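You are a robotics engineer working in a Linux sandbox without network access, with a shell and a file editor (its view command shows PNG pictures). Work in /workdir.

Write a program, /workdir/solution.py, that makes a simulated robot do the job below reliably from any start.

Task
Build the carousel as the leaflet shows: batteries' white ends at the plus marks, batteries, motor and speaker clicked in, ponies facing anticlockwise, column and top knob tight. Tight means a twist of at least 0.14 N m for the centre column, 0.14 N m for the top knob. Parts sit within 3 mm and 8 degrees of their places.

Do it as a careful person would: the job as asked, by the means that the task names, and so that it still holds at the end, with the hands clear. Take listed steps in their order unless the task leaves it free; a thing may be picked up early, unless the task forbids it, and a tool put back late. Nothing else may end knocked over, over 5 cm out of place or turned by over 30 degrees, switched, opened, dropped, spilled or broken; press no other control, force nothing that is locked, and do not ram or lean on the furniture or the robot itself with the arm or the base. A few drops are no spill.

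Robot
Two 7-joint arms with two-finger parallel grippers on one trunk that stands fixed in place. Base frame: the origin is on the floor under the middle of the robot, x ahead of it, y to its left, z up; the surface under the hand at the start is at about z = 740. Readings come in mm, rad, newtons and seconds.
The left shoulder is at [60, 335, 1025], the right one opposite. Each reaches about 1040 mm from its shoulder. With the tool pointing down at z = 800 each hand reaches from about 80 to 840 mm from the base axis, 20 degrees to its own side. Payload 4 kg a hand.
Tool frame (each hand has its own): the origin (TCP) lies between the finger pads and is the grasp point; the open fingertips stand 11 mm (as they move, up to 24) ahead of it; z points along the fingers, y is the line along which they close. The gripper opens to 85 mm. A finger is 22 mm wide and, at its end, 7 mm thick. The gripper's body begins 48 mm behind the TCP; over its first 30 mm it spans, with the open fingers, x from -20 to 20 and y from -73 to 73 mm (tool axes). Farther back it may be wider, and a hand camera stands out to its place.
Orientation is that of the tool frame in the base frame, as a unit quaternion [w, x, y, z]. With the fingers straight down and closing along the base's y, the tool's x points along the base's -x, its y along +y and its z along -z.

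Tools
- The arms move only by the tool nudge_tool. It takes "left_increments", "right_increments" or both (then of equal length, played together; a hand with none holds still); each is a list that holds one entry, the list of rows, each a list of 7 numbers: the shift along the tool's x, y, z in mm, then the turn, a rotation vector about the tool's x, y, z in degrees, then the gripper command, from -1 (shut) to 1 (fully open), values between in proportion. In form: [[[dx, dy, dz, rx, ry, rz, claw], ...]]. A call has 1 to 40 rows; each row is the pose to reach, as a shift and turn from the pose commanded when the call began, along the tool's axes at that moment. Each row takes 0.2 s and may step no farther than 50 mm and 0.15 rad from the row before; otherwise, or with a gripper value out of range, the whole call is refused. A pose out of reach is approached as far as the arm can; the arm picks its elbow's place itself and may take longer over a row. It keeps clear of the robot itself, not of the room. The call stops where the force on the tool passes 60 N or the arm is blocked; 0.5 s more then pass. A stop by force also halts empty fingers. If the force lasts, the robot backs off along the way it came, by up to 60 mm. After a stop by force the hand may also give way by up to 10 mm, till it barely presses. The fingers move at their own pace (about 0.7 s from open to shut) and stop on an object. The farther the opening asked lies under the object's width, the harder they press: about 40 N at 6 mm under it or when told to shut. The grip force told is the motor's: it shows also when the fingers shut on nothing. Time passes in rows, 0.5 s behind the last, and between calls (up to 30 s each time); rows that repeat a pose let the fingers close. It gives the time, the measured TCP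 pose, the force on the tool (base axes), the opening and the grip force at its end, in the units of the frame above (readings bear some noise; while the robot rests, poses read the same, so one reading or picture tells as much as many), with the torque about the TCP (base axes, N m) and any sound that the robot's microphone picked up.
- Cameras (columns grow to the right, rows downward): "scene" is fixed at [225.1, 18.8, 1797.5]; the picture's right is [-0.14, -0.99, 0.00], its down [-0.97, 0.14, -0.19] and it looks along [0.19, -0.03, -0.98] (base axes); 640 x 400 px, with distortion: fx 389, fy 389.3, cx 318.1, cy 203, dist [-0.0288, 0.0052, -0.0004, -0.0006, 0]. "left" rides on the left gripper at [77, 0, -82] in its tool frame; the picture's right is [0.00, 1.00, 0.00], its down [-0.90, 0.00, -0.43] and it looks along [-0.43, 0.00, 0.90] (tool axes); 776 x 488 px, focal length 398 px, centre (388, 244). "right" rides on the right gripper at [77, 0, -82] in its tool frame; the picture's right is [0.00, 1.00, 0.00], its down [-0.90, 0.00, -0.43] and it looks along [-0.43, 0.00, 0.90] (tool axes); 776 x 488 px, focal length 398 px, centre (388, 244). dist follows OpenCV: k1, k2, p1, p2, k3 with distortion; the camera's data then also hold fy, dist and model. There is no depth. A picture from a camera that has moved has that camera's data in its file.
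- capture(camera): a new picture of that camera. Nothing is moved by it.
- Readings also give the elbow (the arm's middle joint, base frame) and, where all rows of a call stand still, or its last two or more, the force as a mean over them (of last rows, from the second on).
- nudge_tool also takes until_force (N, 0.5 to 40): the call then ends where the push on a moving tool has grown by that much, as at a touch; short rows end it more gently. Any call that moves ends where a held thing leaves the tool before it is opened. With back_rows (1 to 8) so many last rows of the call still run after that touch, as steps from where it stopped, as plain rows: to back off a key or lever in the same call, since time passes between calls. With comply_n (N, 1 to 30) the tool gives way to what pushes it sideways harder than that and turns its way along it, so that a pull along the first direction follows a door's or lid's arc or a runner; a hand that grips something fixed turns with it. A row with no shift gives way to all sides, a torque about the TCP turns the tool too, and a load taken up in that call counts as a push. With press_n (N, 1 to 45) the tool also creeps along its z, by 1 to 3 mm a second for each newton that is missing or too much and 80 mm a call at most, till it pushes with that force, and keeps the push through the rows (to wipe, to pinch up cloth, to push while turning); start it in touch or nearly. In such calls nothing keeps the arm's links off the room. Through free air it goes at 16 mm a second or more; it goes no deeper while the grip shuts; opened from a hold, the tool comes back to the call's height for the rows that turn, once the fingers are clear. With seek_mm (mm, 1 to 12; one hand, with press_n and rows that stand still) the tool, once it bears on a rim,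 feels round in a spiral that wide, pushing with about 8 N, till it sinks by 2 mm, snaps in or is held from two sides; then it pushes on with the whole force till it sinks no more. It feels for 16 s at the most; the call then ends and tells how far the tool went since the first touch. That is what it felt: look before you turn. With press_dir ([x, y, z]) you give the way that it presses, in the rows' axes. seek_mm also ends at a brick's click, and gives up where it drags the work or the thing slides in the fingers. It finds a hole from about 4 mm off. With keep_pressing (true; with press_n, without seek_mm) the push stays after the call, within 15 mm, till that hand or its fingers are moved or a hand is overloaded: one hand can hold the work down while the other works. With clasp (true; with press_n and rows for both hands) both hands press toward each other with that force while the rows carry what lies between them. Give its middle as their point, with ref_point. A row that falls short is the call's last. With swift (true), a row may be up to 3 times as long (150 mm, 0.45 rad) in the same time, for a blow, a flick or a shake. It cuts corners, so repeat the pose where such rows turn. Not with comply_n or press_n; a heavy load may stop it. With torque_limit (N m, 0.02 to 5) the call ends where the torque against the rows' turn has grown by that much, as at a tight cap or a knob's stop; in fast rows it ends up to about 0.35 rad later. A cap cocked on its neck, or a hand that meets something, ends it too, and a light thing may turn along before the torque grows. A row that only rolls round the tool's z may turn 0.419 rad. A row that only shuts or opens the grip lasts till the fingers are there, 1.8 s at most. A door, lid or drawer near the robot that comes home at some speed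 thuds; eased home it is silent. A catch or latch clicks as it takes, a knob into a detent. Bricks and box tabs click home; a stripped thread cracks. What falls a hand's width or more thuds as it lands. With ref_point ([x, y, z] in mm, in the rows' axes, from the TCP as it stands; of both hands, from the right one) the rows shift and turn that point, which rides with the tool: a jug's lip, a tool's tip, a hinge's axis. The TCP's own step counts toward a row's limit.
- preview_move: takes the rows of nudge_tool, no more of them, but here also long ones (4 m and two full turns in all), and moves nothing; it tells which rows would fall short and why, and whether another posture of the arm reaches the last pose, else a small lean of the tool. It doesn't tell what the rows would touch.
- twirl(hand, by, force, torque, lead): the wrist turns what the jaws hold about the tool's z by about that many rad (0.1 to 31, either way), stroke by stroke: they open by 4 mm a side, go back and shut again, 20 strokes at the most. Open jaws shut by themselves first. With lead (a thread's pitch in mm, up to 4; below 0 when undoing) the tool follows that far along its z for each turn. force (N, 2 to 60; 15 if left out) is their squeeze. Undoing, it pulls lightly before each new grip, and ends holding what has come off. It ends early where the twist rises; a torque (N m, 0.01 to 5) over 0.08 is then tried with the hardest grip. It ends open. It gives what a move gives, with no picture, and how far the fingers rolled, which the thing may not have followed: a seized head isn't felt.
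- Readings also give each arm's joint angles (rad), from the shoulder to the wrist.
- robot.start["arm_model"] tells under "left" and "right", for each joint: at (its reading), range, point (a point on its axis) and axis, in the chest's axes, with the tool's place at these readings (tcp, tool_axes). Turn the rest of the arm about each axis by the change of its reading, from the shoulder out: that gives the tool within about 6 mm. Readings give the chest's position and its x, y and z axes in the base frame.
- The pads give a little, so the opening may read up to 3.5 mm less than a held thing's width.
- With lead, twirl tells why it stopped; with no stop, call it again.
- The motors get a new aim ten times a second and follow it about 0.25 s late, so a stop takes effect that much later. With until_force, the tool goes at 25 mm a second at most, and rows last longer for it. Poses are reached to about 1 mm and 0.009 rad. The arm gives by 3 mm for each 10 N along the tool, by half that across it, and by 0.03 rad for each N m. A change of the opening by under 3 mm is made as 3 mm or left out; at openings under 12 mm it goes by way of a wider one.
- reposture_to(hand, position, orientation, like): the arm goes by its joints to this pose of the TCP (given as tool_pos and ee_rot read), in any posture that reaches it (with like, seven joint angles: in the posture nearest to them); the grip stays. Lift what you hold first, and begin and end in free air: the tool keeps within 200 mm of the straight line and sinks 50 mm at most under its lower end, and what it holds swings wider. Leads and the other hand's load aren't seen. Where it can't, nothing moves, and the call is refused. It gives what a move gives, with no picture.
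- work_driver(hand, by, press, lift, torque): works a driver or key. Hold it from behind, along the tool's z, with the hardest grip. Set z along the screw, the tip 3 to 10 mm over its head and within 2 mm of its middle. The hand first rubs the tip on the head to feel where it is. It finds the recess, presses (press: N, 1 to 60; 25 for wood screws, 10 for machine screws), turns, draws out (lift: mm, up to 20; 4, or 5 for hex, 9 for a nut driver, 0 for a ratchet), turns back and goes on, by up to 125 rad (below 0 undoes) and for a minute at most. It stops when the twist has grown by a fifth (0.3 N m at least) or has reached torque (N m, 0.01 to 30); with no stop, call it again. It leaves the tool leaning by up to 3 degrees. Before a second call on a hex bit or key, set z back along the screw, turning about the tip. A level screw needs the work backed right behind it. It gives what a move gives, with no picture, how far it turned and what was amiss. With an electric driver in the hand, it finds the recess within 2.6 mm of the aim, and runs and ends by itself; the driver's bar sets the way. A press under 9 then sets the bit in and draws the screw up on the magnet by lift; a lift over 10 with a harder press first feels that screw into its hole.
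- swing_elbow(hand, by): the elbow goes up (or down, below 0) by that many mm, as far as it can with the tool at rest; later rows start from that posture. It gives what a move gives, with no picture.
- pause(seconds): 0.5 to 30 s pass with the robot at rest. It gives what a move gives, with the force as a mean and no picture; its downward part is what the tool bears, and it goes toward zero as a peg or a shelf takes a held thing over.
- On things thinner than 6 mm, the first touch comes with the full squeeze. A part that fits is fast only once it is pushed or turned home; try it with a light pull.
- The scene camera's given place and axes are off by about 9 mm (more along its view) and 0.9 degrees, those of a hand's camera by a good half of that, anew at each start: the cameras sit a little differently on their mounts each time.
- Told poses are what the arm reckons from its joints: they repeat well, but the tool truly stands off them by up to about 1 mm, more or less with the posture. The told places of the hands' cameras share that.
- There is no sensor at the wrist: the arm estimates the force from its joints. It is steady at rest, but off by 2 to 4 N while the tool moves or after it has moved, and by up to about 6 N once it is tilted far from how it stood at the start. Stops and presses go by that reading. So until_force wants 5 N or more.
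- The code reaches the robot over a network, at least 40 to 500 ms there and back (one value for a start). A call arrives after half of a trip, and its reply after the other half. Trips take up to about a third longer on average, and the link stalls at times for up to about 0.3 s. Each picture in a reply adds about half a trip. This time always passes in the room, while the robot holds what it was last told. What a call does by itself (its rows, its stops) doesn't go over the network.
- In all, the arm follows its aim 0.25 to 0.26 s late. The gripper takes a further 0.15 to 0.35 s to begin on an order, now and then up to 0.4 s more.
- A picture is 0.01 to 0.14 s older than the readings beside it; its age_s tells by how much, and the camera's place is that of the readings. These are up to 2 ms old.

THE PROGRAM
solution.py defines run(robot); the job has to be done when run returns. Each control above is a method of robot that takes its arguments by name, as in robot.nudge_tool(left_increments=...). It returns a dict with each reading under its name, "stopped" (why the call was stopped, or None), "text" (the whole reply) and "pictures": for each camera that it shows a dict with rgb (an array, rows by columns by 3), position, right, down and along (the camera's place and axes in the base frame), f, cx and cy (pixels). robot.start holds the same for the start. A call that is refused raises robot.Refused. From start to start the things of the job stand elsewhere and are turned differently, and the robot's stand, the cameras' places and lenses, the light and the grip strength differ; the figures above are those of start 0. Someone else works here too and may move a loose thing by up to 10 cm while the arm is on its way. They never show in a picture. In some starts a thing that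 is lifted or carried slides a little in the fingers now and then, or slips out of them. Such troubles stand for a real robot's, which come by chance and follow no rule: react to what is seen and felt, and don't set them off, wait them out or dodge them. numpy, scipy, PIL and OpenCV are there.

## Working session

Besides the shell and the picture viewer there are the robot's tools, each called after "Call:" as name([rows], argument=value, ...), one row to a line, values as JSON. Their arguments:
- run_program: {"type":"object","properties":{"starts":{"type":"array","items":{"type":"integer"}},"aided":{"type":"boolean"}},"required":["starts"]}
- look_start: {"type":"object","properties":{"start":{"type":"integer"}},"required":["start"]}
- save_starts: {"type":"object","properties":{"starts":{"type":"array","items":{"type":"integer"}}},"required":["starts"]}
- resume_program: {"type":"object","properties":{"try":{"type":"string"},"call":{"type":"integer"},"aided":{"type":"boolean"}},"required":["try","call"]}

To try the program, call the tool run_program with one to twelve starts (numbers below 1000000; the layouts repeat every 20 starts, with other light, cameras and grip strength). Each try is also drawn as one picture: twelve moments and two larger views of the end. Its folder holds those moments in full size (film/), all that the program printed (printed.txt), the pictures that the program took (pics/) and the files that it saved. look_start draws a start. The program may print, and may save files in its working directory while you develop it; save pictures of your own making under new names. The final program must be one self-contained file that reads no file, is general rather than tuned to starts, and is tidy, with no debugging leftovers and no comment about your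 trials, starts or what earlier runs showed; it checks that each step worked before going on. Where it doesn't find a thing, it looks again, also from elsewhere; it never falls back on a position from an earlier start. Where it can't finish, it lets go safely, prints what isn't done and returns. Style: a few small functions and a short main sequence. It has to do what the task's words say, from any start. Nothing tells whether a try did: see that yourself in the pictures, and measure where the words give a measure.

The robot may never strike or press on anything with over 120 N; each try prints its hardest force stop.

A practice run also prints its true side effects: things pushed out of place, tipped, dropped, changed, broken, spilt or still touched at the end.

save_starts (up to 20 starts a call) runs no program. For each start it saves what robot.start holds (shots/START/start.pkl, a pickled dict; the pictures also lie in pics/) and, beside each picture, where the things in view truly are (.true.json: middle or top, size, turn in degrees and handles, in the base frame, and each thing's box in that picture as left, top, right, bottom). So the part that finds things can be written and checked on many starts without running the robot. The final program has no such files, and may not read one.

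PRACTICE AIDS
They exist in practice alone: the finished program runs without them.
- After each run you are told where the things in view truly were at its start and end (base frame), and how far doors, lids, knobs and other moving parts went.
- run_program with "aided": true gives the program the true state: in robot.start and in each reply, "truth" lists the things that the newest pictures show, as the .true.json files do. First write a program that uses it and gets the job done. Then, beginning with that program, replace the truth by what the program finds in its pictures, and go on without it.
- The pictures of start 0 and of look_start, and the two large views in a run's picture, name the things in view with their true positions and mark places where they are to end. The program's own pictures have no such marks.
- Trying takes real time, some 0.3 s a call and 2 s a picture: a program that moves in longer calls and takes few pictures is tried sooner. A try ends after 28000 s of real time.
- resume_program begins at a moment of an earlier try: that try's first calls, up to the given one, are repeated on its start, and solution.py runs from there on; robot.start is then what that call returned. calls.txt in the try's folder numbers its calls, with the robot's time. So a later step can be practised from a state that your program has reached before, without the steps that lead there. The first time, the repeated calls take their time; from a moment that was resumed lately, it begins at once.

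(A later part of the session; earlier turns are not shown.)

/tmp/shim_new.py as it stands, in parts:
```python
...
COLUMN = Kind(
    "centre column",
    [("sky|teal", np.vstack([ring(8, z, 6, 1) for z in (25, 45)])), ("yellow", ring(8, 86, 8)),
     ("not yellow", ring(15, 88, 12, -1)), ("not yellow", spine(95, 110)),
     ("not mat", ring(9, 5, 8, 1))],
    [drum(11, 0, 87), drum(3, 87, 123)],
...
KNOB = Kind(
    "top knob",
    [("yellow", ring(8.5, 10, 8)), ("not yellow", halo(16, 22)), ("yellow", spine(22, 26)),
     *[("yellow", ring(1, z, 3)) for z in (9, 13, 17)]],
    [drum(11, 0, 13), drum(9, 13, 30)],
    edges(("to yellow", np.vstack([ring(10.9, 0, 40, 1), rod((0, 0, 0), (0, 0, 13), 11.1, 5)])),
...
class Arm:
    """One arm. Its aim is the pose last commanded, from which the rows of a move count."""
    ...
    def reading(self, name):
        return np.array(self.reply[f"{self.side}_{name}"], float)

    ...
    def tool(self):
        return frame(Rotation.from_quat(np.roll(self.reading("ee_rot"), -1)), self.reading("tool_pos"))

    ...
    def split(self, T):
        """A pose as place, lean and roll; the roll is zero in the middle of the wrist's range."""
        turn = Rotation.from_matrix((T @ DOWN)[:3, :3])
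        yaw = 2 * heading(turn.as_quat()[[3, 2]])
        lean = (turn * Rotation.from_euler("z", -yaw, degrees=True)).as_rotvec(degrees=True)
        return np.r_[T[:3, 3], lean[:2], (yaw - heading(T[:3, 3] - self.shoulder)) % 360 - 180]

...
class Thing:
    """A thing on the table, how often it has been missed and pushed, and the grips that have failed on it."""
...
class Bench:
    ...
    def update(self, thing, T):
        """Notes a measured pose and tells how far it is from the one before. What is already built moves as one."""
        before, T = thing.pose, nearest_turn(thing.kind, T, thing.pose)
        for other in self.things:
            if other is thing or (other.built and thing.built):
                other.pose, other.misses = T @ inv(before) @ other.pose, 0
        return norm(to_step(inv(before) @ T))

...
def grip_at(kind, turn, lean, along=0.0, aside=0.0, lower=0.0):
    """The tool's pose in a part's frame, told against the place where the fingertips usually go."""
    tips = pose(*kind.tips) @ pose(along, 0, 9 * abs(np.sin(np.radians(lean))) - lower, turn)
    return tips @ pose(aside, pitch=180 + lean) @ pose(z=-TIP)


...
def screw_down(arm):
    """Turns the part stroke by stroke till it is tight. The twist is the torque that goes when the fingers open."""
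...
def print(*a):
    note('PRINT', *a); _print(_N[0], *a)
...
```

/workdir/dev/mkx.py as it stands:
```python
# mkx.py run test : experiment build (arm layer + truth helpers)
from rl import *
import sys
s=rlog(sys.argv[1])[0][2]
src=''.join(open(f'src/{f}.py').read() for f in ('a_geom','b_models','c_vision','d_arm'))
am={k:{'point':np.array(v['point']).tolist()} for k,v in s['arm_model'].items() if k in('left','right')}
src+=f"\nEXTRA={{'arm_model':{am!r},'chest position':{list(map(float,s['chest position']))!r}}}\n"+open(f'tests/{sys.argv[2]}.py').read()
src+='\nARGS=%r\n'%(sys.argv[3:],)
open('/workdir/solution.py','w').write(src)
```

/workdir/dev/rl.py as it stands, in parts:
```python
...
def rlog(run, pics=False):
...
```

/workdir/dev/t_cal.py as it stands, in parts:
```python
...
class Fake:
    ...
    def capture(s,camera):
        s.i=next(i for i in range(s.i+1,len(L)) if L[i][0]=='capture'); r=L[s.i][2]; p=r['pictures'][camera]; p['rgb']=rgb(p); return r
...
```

View /tmp/a.png

```bash
cd /workdir/dev; cat tests/twist2.py; awk 'NR>=355 {printf "%s:%.1f%s ",$1,$2-p,($4=="capture"?"C":"")} {p=$2}' ../runs/050_start216/calls.txt; echo; grep -h "stroke" ../runs/048_start20[1789]/notes.txt | awk '{print}' | tail -60
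```

```text
np.set_printoptions(precision=2, suppress=True, linewidth=200)
def run(robot):
    robot.start.update(EXTRA)
    arm = min((Arm(robot, s) for s in ('left', 'right')), key=lambda a: a.tool[2, 3]); arm.opening = 30
    home = arm.aim
    def truth():
        arm.slide(pose(z=40) @ home); arm.slide(pose(-120, -220, 40) @ home, 40)
        y = {t['name']: t['yaw'] for t in robot.capture(camera='scene')['truth']}
        arm.slide(pose(z=40) @ home, 40, settle=2); arm.slide(home, 10, settle=2)
        return 'knob-base %s base %s' % ((y['top knob'] - y['carousel base']) % 360 if 'top knob' in y else None, y['carousel base'])
    def stroke(press, sweep, per, deep=0, look=True):
        if deep: arm.slide(pose(z=-deep) @ home, settle=1)
        arm.set_fingers(0); s = pose(z=-press) @ arm.aim
        arm.follow([s @ pose(yaw=a) for a in np.r_[0, np.linspace(0, sweep, int(abs(sweep) / per) + 2)]], torque_limit=0.7); m = arm.reading('moment')[2]
        arm.set_fingers(30); t = m - arm.reading('moment')[2]
        print(press, sweep, per, deep, 'twist %.2f' % t, truth() if look else arm.slide(home, settle=2))
    for tag, args in [('long', (5, 60, 8.3)), ('fast', (5, 60, 23)), ('slow', (5, 15, 1)), ('nopress', (1, 60, 8.3)), ('deep', (1, 60, 8.3, 6))]:
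        print('==', tag); stroke(1, -40, 8.3, look=False); stroke(1, -25, 8.3)
        for k in range(3): stroke(*args)
    print('== twirl'); stroke(1, -40, 8.3, look=False); stroke(1, -25, 8.3)
    for tq in (0.14, 0.18, 0.25, 0.35):
        r = arm.reply = robot.twirl(hand=arm.side, by=1.2, force=25, torque=tq, lead=1.0); arm.aim = arm.tool
        print(tq, [l for l in r['text'].split('\n') if not l.startswith(('t:', 'left_', 'right_', 'chest'))], truth())
355:3.0 356:1.2 357:0.9 358:0.8 359:1.6 360:0.0C 361:4.2 362:2.8 363:0.1C 364:1.6 365:1.4 366:2.2 367:1.3 368:1.2 369:8.3 370:0.1C 371:1.3 372:1.7 373:3.2 374:1.9 375:7.6 376:1.3 377:8.0 378:1.6 379:7.5 380:1.2 381:7.9 382:1.4 383:1.5 384:7.0 385:1.2 386:8.5 387:1.6 388:7.6 389:1.2 390:9.3 391:1.6 392:7.6 393:1.2 394:7.7 395:2.1 396:7.6 397:1.2 398:8.1 399:1.6 400:7.6 401:1.1 402:10.6 403:1.6 404:7.7 405:1.1 406:3.6 407:1.3 408:1.6 409:0.8 410:1.1 411:4.5 412:1.5 413:1.6 414:6.3 415:1.2 416:2.7 417:1.6 418:0.7 419:1.2 420:2.4 421:1.1 422:1.1 423:1.1 424:6.4 425:1.2 426:7.6 427:1.3 428:2.3 429:1.6 430:1.5 431:0.8 432:1.2 433:1.3 434:1.4 435:1.6 436:0.7 437:1.2 438:2.3 439:1.5 440:0.8 441:1.2 442:2.1 443:1.8 444:1.0 445:1.2 446:2.6 447:1.6 448:0.9 449:1.2 450:2.1 451:1.6 452:6.8 453:1.9 454:1.9 455:1.4 456:1.9 457:0.8 458:1.1 459:3.0 460:1.6 461:0.7 462:1.2 463:2.2 464:1.6 465:0.8 466:1.1 467:2.9 468:1.3 469:0.8 470:1.2 471:1.5 472:1.3 473:1.2 474:0.7 475:1.4 476:1.2 477:1.0 478:5.0 
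 173 stroke 145.14 [ 874.5  -129.74] 875.33 twist 0.01
 177 stroke 144.83 [ 874.2  -129.89] 874.56 twist 0.00
 181 stroke 145.06 [ 872.6  -129.86] 873.80 twist 0.01
 185 stroke 144.96 [ 873.   -130.04] 873.04 twist 0.01
 190 stroke 145.22 [871.3  -79.46] 872.27 twist 0.26
 194 stroke 145.36 [871.2 130.6] 871.65 twist 0.26
 499 stroke 19.11 [ 932.6  -130.09] 933.40 twist 0.03
 503 stroke 145.18 [ 931.8  -129.91] 932.99 twist 0.02
 507 stroke 145.03 [ 930.9  -129.85] 932.22 twist 0.01
 512 stroke 144.88 [930.6  -72.79] 931.46 twist 0.01
 516 stroke 144.96 [ 929.6  -129.89] 930.85 twist 0.01
 520 stroke 144.99 [ 929.3  -129.95] 930.09 twist 0.02
 524 stroke 145.16 [ 928.3  -129.84] 929.33 twist -0.02
 528 stroke 145.01 [ 928.2  -130.18] 928.56 twist 0.02
 533 stroke 144.72 [925.8 -29.5] 927.80 twist 0.14
 537 stroke -29.70 [926.   -74.72] 927.31 twist 0.17
 541 stroke 145.01 [921.8   99.89] 927.31 twist 0.10
 545 stroke 99.81 [925.3   55.32] 927.31 twist 0.16
 549 stroke 54.77 [925.7   10.17] 927.31 twist 0.18
 553 stroke 9.67 [925.1  -34.95] 927.31 twist 0.19
 557 stroke -35.09 [925.4  -79.65] 927.31 twist 0.13
 260 stroke 5.30 [ 875.3  -129.52] 875.70 twist 0.02
 264 stroke 145.15 [ 874.5  -130.03] 875.32 twist 0.01
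 268 stroke 145.06 [ 873.4  -129.95] 874.56 twist 0.01
 272 stroke 144.81 [ 872.9  -129.62] 873.80 twist 0.00
 276 stroke 145.35 [ 872.5  -130.28] 873.03 twist 0.04
 281 stroke 145.08 [870.8  -85.36] 872.27 twist 0.31
 285 stroke 145.09 [871.6  130.75] 871.63 twist 0.25
 442 stroke 5.14 [ 932.4  -129.93] 932.80 twist 0.01
 446 stroke 145.14 [ 931.9  -130.07] 932.42 twist 0.04
 450 stroke 145.18 [ 931.1  -130.05] 931.66 twist 0.02
 454 stroke 144.91 [ 929.2  -130.15] 930.90 twist 0.00
 458 stroke 145.28 [ 929.3  -130.02] 930.13 twist 0.03
 462 stroke 144.70 [ 928.2  -130.04] 929.37 twist 0.01
 466 stroke 145.27 [ 927.7  -130.33] 928.60 twist 0.03
 470 stroke 144.82 [ 926.6  -129.88] 927.84 twist 0.02
 475 stroke 145.17 [926.9  17.3] 927.08 twist 0.20
 479 stroke 16.91 [925.1 -27.5] 926.72 twist 0.25
 204 stroke 7.32 [ 876.9 -130.1] 877.20 twist 0.01
 208 stroke 144.83 [ 875.7 -130. ] 876.82 twist 0.02
 212 stroke 145.07 [ 875.6 -130.1] 876.06 twist 0.03
 216 stroke 145.05 [ 874.1  -130.21] 875.29 twist 0.02
 220 stroke 144.79 [ 873.9  -129.73] 874.53 twist 0.01
 225 stroke 145.14 [873.2  -86.73] 873.76 twist 0.22
 229 stroke 145.38 [873.3 130.7] 873.12 twist 0.30
 387 stroke 6.49 [932.1  -33.01] 932.60 twist 0.02
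 391 stroke -33.08 [ 931.5  -129.93] 932.49 twist 0.00
 395 stroke 144.84 [ 931.4  -129.97] 932.22 twist 0.02
 399 stroke 145.08 [ 930.1  -129.87] 931.46 twist 0.02
 403 stroke 145.06 [ 929.7  -129.78] 930.69 twist 0.01
 408 stroke 145.01 [930.     4.88] 929.93 twist 0.02
 412 stroke 4.90 [ 929.2  -130.23] 929.54 twist 0.03
 416 stroke 145.01 [ 927.1  -129.98] 929.16 twist 0.02
 420 stroke 144.81 [ 926.6  -129.88] 928.40 twist 0.00
 424 stroke 144.95 [ 926.7  -129.91] 927.64 twist 0.01
 429 stroke 145.08 [923.8  -18.83] 926.87 twist 0.13
 433 stroke -19.00 [925.   -63.67] 926.42 twist 0.14
 437 stroke 145.00 [924.7  100.06] 926.42 twist 0.17
 441 stroke 100.13 [924.4   55.25] 926.42 twist 0.16
 445 stroke 54.88 [924.     9.88] 926.42 twist 0.22
```

```bash
cd /workdir/dev; sed -i "s/('a_geom','b_models','c_vision','d_arm'))/('a_geom','b_models','c_vision','d_arm','e_bench','f_job'))/" mkx.py; cat > tests/twist3.py <<'E'
np.set_printoptions(precision=2, suppress=True, linewidth=200)
def note(*a, **k): print('   ', *a)
def logged(robot):
    robot.start.update(EXTRA)
    arm = min((Arm(robot, s) for s in ('left', 'right')), key=lambda a: a.tool[2, 3]); arm.opening = 0
    robot.capture(camera=arm.side)
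    follow = arm.follow
    def f(poses, **o):
        r = follow(poses, **o)
        y = {t['name']: t for t in arm.reply.get('truth', [])}
        print(len(poses), 'stop' if r else '', arm.split(arm.tool)[[0, 1, 2, 5]], 'w', arm.width, arm.reading('grasp_force'), 'F', arm.reading('contact_force'), 'M', arm.reading('moment')[2],
              *[(n[-4:], y[n]['centre'][:2], y[n]['yaw']) for n in ('carousel base', 'striped canopy', 'top knob', 'centre column') if n in y])
        return r
    arm.follow = f
    return arm
def run(robot):
    arm = logged(robot)
    arm.load, arm.hold = Thing(KNOB if arm.tool[2, 3] > 900 else COLUMN, np.eye(4)), inv(grip_at(KNOB, 0, 0))
    try: screw_down(arm)
    except Trouble as t: print(t)
E
python mkx.py 038_start76 twist3; python - <<'E'
import pickle
from rl import *
for r in ('038_start76','038_start77','048_start201'):
    s=rlog(r)[0][2]; print(s['chest position'], s['arm_model']['right']['point'][1])
E
```

```text
[-0.0, -0.0, 1024.9] [57.2, -334.6, 0.0]
[0.1, -0.1, 1024.8] [59.6, -335.4, 0.0]
[0.1, 0.0, 1025.0] [59.3, -335.3, 0.0]
```

Call:
resume_program(try="050_start216", call=401, aided=true)

```text
start 216: the program ran to its end; ended at 1056 s after 79 calls; force stops 0; side effects: ca canopy is still touched; ca finial is still touched; ca cell0 does not stay where it was left; ca speaker does not stay where it was left; ca gear does not stay where it was left; ca pony4 does not stay where it was left; picture: runs/051_start216/film.png
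truly, at the start (base frame, mm): carousel base middle [588.0, 94.0, 768.0], turned -105.0 degrees; crown gear middle [381.0, -200.0, 748.0], turned 165.0 degrees; turntable middle [627.0, 325.0, 748.0], turned -34.0 degrees; pony middle [331.0, 269.0, 787.0], turned -87.0 degrees; pony middle [335.0, 203.0, 787.0], turned -87.0 degrees; pony middle [338.0, 137.0, 787.0], turned -87.0 degrees; pony middle [381.0, 271.0, 787.0], turned -87.0 degrees; pony middle [385.0, 205.0, 787.0], turned -87.0 degrees; pony middle [388.0, 139.0, 787.0], turned -87.0 degrees; striped canopy middle [600.0, -154.0, 760.0], turned -76.0 degrees; collar middle [468.0, -150.0, 744.0], turned 171.0 degrees; battery middle [501.0, -376.0, 747.0], turned 150.0 degrees; battery middle [391.0, -278.0, 747.0], turned 90.0 degrees; carousel motor middle [407.0, -32.0, 747.0], turned 101.0 degrees; speaker middle [443.0, 110.0, 746.0], turned 165.0 degrees; centre column middle [665.0, -296.0, 801.0], turned -95.0 degrees
truly, at the end (base frame, mm): carousel base middle [571.0, 86.0, 787.0], turned -137.0 degrees; turntable middle [574.0, 85.0, 797.0], turned -79.0 degrees; pony middle [546.0, 44.0, 839.0], turned -50.0 degrees; pony middle [535.0, 94.0, 847.0], turned -110.0 degrees; pony middle [596.0, 26.0, 825.0], turned 13.0 degrees; striped canopy middle [595.0, 76.0, 888.0], turned -85.0 degrees; collar middle [602.0, 74.0, 911.0], turned 162.0 degrees; carousel motor middle [591.0, 60.0, 763.0], turned -137.0 degrees; speaker middle [535.0, 124.0, 781.0], turned 147.0 degrees; top knob middle [606.0, 73.0, 929.0], turned 143.0 degrees; pony stand middle [359.0, 204.0, 747.0], turned -87.0 degrees; cell rest middle [407.0, -95.0, 745.0], turned -90.0 degrees; leaflet middle [852.0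, -68.0, 873.0], turned -92.0 degrees; green plug middle [527.0, 630.0, 747.0], turned -90.0 degrees
e', [589.0, 87.0], -126.0) ('nopy', [589.0, 86.0], -71.0) ('lumn', [589.0, 87.0], -91.0)
1  [587.4   91.2  927.    54.88] w 21.8 26.0 F [ 1.3  1.4 -2.3] M 0.0 ('base', [589.0, 87.0], -126.0) ('nopy', [588.0, 86.0], -71.0) ('lumn', [588.0, 86.0], -91.0)
8  [587.9   90.   924.9   10.11] w 21.5 26.1 F [-0.2 -1.2  2.1] M 0.17 ('base', [583.0, 84.0], -131.0) ('nopy', [582.0, 83.0], -77.0) ('lumn', [583.0, 84.0], -96.0)
1  [587.9   89.9  924.7   10.12] w 30.7 0.0 F [-1.3  0.9 -1. ] M 0.03 ('base', [583.0, 84.0], -131.0) ('nopy', [582.0, 83.0], -77.0) ('lumn', [583.0, 84.0], -96.0)
    stroke 54.81322799344065 [924.7   10.12] 926.6198716406375 twist 0.14
1  [587.8   91.4  926.3    9.65] w 30.7 0.0 F [-0.7  0.1 -0.8] M 0.02 ('base', [583.0, 84.0], -131.0) ('nopy', [582.0, 83.0], -77.0) ('lumn', [583.0, 84.0], -96.0)
1  [588.3   90.9  927.3    9.56] w 21.5 25.7 F [ 1.1 -1.1  1.4] M -0.03 ('base', [583.0, 84.0], -131.0) ('nopy', [582.0, 83.0], -77.0) ('lumn', [583.0, 84.0], -96.0)
8  [588.7   88.5  926.8  -34.74] w 20.7 25.4 F [ 3.  -3.1  3.5] M 0.15 ('base', [575.0, 87.0], -139.0) ('nopy', [574.0, 87.0], -85.0) ('lumn', [575.0, 87.0], -104.0)
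1  [588.6   88.3  927.   -34.73] w 30.3 0.2 F [ 0.8  0.2 -0.8] M 0.04 ('base', [575.0, 87.0], -139.0) ('nopy', [574.0, 86.0], -85.0) ('lumn', [575.0, 87.0], -104.0)
    stroke 9.65393767406033 [927.   -34.73] 926.6198716406375 twist 0.10999999999999999
1  [586.4  92.1 926.3 -35.1] w 30.7 0.1 F [ 1.8 -2.3 -0.6] M 0.17 ('base', [575.0, 87.0], -139.0) ('nopy', [574.0, 86.0], -85.0) ('lumn', [575.0, 87.0], -104.0)
1  [587.7  89.9 927.9 -35. ] w 21.1 25.8 F [-0.3 -2.4  1.2] M 0.17 ('base', [575.0, 87.0], -139.0) ('nopy', [575.0, 88.0], -85.0) ('lumn', [575.0, 88.0], -104.0)
8 stop [588.2   91.2  924.4  -64.85] w 0.0 21.4 F [ 0.4 -1.6  0.1] M 0.16 ('base', [571.0, 96.0], -146.0) ('nopy', [567.0, 97.0], -92.0) ('lumn', [569.0, 97.0], -111.0)
1  [588.1   91.4  924.4  -64.76] w 30.0 0.1 F [-1.3  0.2 -0.6] M 0.04 ('base', [572.0, 95.0], -146.0) ('nopy', [571.0, 94.0], -92.0) ('lumn', [572.0, 95.0], -111.0)
    stroke -35.09569795200409 [924.4  -64.76] 926.6198716406375 twist 0.12
27  [585.2   92.9  928.5  145.25] w 30.7 0.0 F [-4.4  2.2  2. ] M 0.06 ('base', [572.0, 83.0], -137.0) ('nopy', [596.0, 69.0], -85.0) ('lumn', [591.0, 73.0], -103.0)
1  [585.5   92.3  927.4  144.96] w 0.0 20.8 F [-2.9  2.   1.4] M 0.04 ('base', [571.0, 86.0], -137.0) ('nopy', [595.0, 76.0], -85.0) ('lumn', [590.0, 79.0], -103.0)
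the fingers missed the top knob
```

```bash
cd /workdir/dev; sed -e "s/ ('lumn.*//" -e 's/\.0//g' -e "s/[(),']//g" ../runs/051_start216/printed.txt | head -0; python - <<'E'
import re
for l in open('/workdir/runs/051_start216/printed.txt').readlines()[:80]:
    l=re.sub(r" \('nopy.*",'',l.rstrip()); l=re.sub(r'(\.\d\d)\d+',r'\1',l); print(re.sub(r'\s+',' ',re.sub(r"[(),'\[\]]",'',l)))
E
```

```text
36 587.2 91.9 927.1 -130.12 w 21.8 25.7 F -4.4 0.3 4.3 M 0.02 base 587.0 91.0 -108.0
1 587.3 91.8 927.1 -130.11 w 30.3 0.1 F -3.1 0.4 -1.9 M 0.02 base 587.0 91.0 -108.0
 stroke 145.19 927.1 -130.11 928.5 twist 0.0
35 586.3 91.1 927. 145.08 w 30.3 0.1 F -1.7 1.1 -1.5 M -0.06 base 587.0 91.0 -108.0
1 586.6 91.4 927.6 144.96 w 21.8 25.9 F -1.4 1.7 -1.5 M -0.04 base 587.0 91.0 -108.0
36 stop 587. 92.3 927. 52.76 w 21.8 26.0 F -1.2 0.3 -0.7 M 0.1 base 587.0 91.0 -108.0
4 587.2 92.3 926.9 37.75 w 21.8 26.4 F -3.1 -1.6 5.6 M 0.03 base 587.0 91.0 -108.0
1 587.2 92.3 926.9 37.75 w 30.7 0.0 F -1.8 -0.8 -0.9 M 0.03 base 587.0 91.0 -108.0
 stroke 145.07 926.9 37.75 927.73 twist 0.0
1 587.2 91.5 928. 37.81 w 30.7 0.0 F -1.4 -1.1 -0.2 M -0.03 base 587.0 91.0 -108.0
1 587.2 91.6 928.1 37.8 w 21.8 25.6 F -1.3 -1.1 -0.2 M -0.03 base 587.0 91.0 -108.0
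23 stop 587.1 91.6 926.8 -55.83 w 21.5 25.6 F -0.3 0.7 0.6 M -0.01 base 587.0 91.0 -108.0
4 587.5 91.5 926.4 -70.58 w 21.5 26.2 F -2.7 0.2 4.9 M 0.16 base 587.0 91.0 -108.0
1 587.4 91.4 926.3 -70.58 w 30.0 0.0 F -1.7 1.2 -1.7 M 0.1 base 587.0 91.0 -108.0
 stroke 37.80 926.3 -70.58 927.43 twist 0.06
27 586.8 91.6 927.4 145.07 w 30.0 0.1 F -1. 0.1 -0.6 M -0.03 base 587.0 91.0 -108.0
1 586.9 91.6 927.5 144.96 w 21.8 25.7 F -0.9 0.6 -0.6 M 0.01 base 587.0 91.0 -108.0
36 stop 587.7 91.7 926.7 129.4 w 21.8 25.8 F -1.6 0.5 -1.9 M -0.11 base 587.0 92.0 -108.0
4 588.1 91.3 925.5 114.91 w 21.5 26.0 F 0.9 -0.4 5.1 M 0.31 base 587.0 92.0 -108.0
1 588. 91.3 925.5 114.77 w 30.7 0.1 F 0.2 0.4 0.5 M 0.18 base 587.0 92.0 -108.0
 stroke 145.07 925.5 114.77 927.13 twist 0.13
1 587.4 91.5 926.5 114.72 w 30.7 0.0 F -0.4 2.6 -0.2 M 0.11 base 587.0 92.0 -108.0
1 587.5 91.7 926.6 114.85 w 21.5 26.4 F -0.1 2.6 -0.3 M 0.16 base 587.0 92.0 -108.0
8 587.1 91.5 924.5 70.16 w 21.8 25.7 F -1.7 0. 2.9 M 0.17 base 587.0 92.0 -108.0
1 587.1 90.8 921.6 69.63 w 30.3 0.1 F -1.9 -0.5 0.2 M 0.09 base 587.0 92.0 -108.0
 stroke 114.72 921.6 69.63 927.05 twist 0.08
1 586. 91.8 927.4 69.51 w 30.3 0.2 F -0.3 0.7 -3. M 0.1 base 587.0 92.0 -108.0
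1 587.1 91.9 927.7 69.56 w 21.5 25.9 F 1.1 1.7 -3.3 M 0.05 base 588.0 91.0 -108.0
8 587.6 92.4 925.5 24.92 w 21.8 25.4 F -0.4 -0.2 5.6 M 0.18 base 588.0 91.0 -108.0
1 587.5 92.3 925.3 24.92 w 30.3 0.1 F -0.8 -0.3 1.8 M 0.07 base 588.0 91.0 -108.0
 stroke 69.51 925.3 24.92 927.05 twist 0.10
1 587.6 92.4 927.4 24.92 w 30.3 0.1 F -1.4 0.6 1.2 M 0.06 base 588.0 91.0 -108.0
1 587.4 92. 926.5 24.52 w 21.8 25.7 F -1. 0.3 -2.3 M 0.06 base 587.0 91.0 -108.0
8 588.1 91.7 924.8 -20.23 w 21.8 25.7 F -1.3 0. 1.2 M 0.18 base 588.0 91.0 -109.0
1 588.2 91.2 921.2 -20.2 w 30.7 0.0 F 0.1 -0.8 -2.1 M 0.06 base 588.0 91.0 -109.0
 stroke 24.91 921.2 -20.2 927.05 twist 0.12
1 586.6 91.2 927.5 -20.28 w 30.7 0.0 F 0.4 -1.4 -3.7 M 0.04 base 588.0 91.0 -109.0
1 586.5 91.2 927.1 -20.29 w 21.8 25.6 F 0.6 -1.1 -3.7 M 0.08 base 588.0 91.0 -109.0
8 587.4 91.8 924.8 -65.16 w 21.8 25.4 F -1.2 -0.8 3.8 M 0.22 base 588.0 91.0 -109.0
1 586.9 91.6 921.2 -65.17 w 30.7 0.2 F -0.6 0.1 -0.6 M 0.2 base 588.0 91.0 -109.0
 stroke -20.28 921.2 -65.17 927.05 twist 0.01
27 587.9 91.2 926.4 145.16 w 30.7 0.0 F -0.3 -1.5 -2.4 M 0.14 base 588.0 91.0 -109.0
1 587.8 91.4 926.5 145.14 w 21.8 26.2 F -0.2 -1.2 -2.3 M 0.16 base 588.0 91.0 -109.0
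36 stop 587.4 91.3 924.9 123.51 w 21.8 25.7 F -2.5 0. -1.1 M 0.06 base 588.0 91.0 -109.0
4 588. 91.1 924.1 109.11 w 21.5 25.1 F 0.3 -1.3 3.4 M 0.13 base 588.0 91.0 -109.0
1 588. 91.1 924. 109.11 w 30.7 0.1 F -0.3 -0.5 -1.3 M -0.01 base 588.0 91.0 -109.0
 stroke 145.15 924. 109.11 927.05 twist 0.14
1 587.5 92.6 927. 108.99 w 30.7 0.0 F -0.3 -0.7 -2.9 M 0.08 base 588.0 91.0 -109.0
1 587.4 91.7 927. 109.15 w 21.5 25.7 F 0.3 0.1 -2.4 M 0.13 base 588.0 91.0 -109.0
8 587.5 90.9 924.7 64.33 w 21.5 25.7 F -1.8 -0.3 3.7 M 0.2 base 588.0 91.0 -109.0
1 587.5 91.2 922.6 63.74 w 30.7 0.0 F -0.8 -0.7 -0.3 M 0.17 base 588.0 91.0 -109.0
 stroke 108.98 922.6 63.74 926.94 twist 0.03
1 586.8 90.9 927.4 64.13 w 30.7 0.0 F -3.3 -1. -1.2 M 0.1 base 588.0 91.0 -109.0
1 586. 91. 926.3 63.83 w 21.5 25.3 F -1.6 0.5 -2.5 M 0.22 base 587.0 91.0 -109.0
26 stop 585.8 91.9 925.8 59.13 w 21.5 26.1 F -0.6 -1.4 0.2 M 0.15 base 586.0 91.0 -109.0
4 586.3 92.6 924.8 44.27 w 21.8 26.1 F -1.6 -1.9 4.3 M 0.22 base 586.0 91.0 -109.0
1 585.9 92.6 923.8 44.25 w 30.0 0.0 F -0.1 -0.6 -0.6 M 0.16 base 586.0 91.0 -109.0
 stroke 64.13 923.8 44.25 926.94 twist 0.06
1 587.5 90.9 925.6 44.45 w 30.0 0.0 F -0.1 0.8 -3.1 M 0.1 base 586.0 91.0 -109.0
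1 586.6 91.2 925.6 44.06 w 21.8 25.9 F -3. -1.5 -2.7 M 0.1 base 586.0 92.0 -109.0
24 stop 587. 91.4 922.8 -38.92 w 21.5 25.9 F -1.1 -2.2 -0.1 M 0.02 base 592.0 91.0 -116.0
4 587.6 92.3 921.9 -53.31 w 21.8 25.8 F -2.1 -1.3 4.6 M 0.06 base 592.0 91.0 -116.0
1 587.6 92.3 921.9 -53.31 w 30.0 0.0 F -1.9 -0.2 -0.4 M -0.03 base 592.0 91.0 -116.0
 stroke 44.44 921.9 -53.31 926.89 twist 0.09
1 586.4 92.5 926.2 -53.38 w 30.0 0.1 F -2.2 -1. 0.7 M 0.05 base 592.0 91.0 -116.0
1 586.5 92.4 926.9 -53.37 w 21.8 25.6 F -2.7 -1.1 0.6 M 0.06 base 592.0 91.0 -116.0
8 587.4 93.4 925.1 -97.99 w 21.8 25.5 F -1. 2.2 2.7 M 0.1 base 591.0 88.0 -120.0
1 587.3 92.1 922.4 -98.58 w 30.0 0.3 F -0.9 -0.4 -3. M -0.1 base 591.0 88.0 -120.0
 stroke -53.38 922.4 -98.58 926.61 twist 0.2
31 586.8 91.5 927.9 144.96 w 30.0 0.2 F -1.7 0.7 -0.6 M 0.07 base 591.0 88.0 -120.0
1 587.4 89.8 927.4 144.99 w 21.8 26.0 F -1.6 -1.4 0.5 M 0.01 base 591.0 88.0 -120.0
8 587.3 92.7 924.5 100.27 w 21.8 25.8 F -1.1 1.7 2.7 M 0.23 base 590.0 91.0 -122.0
1 587.2 91.7 921.5 99.86 w 30.7 0.0 F -2.6 -0.2 -0.8 M 0.11 base 590.0 91.0 -122.0
 stroke 144.96 921.5 99.86 926.61 twist 0.12
1 587.4 92. 926. 99.85 w 30.7 0.1 F -0.2 1.1 -2.6 M 0.19 base 590.0 91.0 -122.0
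1 587.8 92.4 926.1 99.85 w 21.8 25.7 F 1.2 3. -1.5 M 0.17 base 590.0 91.0 -122.0
8 588.8 90.8 923.9 55.14 w 21.8 25.4 F 0.8 1. 2.9 M 0.05 base 589.0 87.0 -126.0
1 588.7 90.8 923.7 54.98 w 30.7 0.1 F -0.4 -0.2 -1.6 M -0.07 base 589.0 87.0 -126.0
 stroke 99.85 923.7 54.98 926.61 twist 0.12
1 586.5 91.5 926.2 54.81 w 30.7 0.1 F -0.2 0.4 -2.2 M -0.08 base 589.0 87.0 -126.0
```

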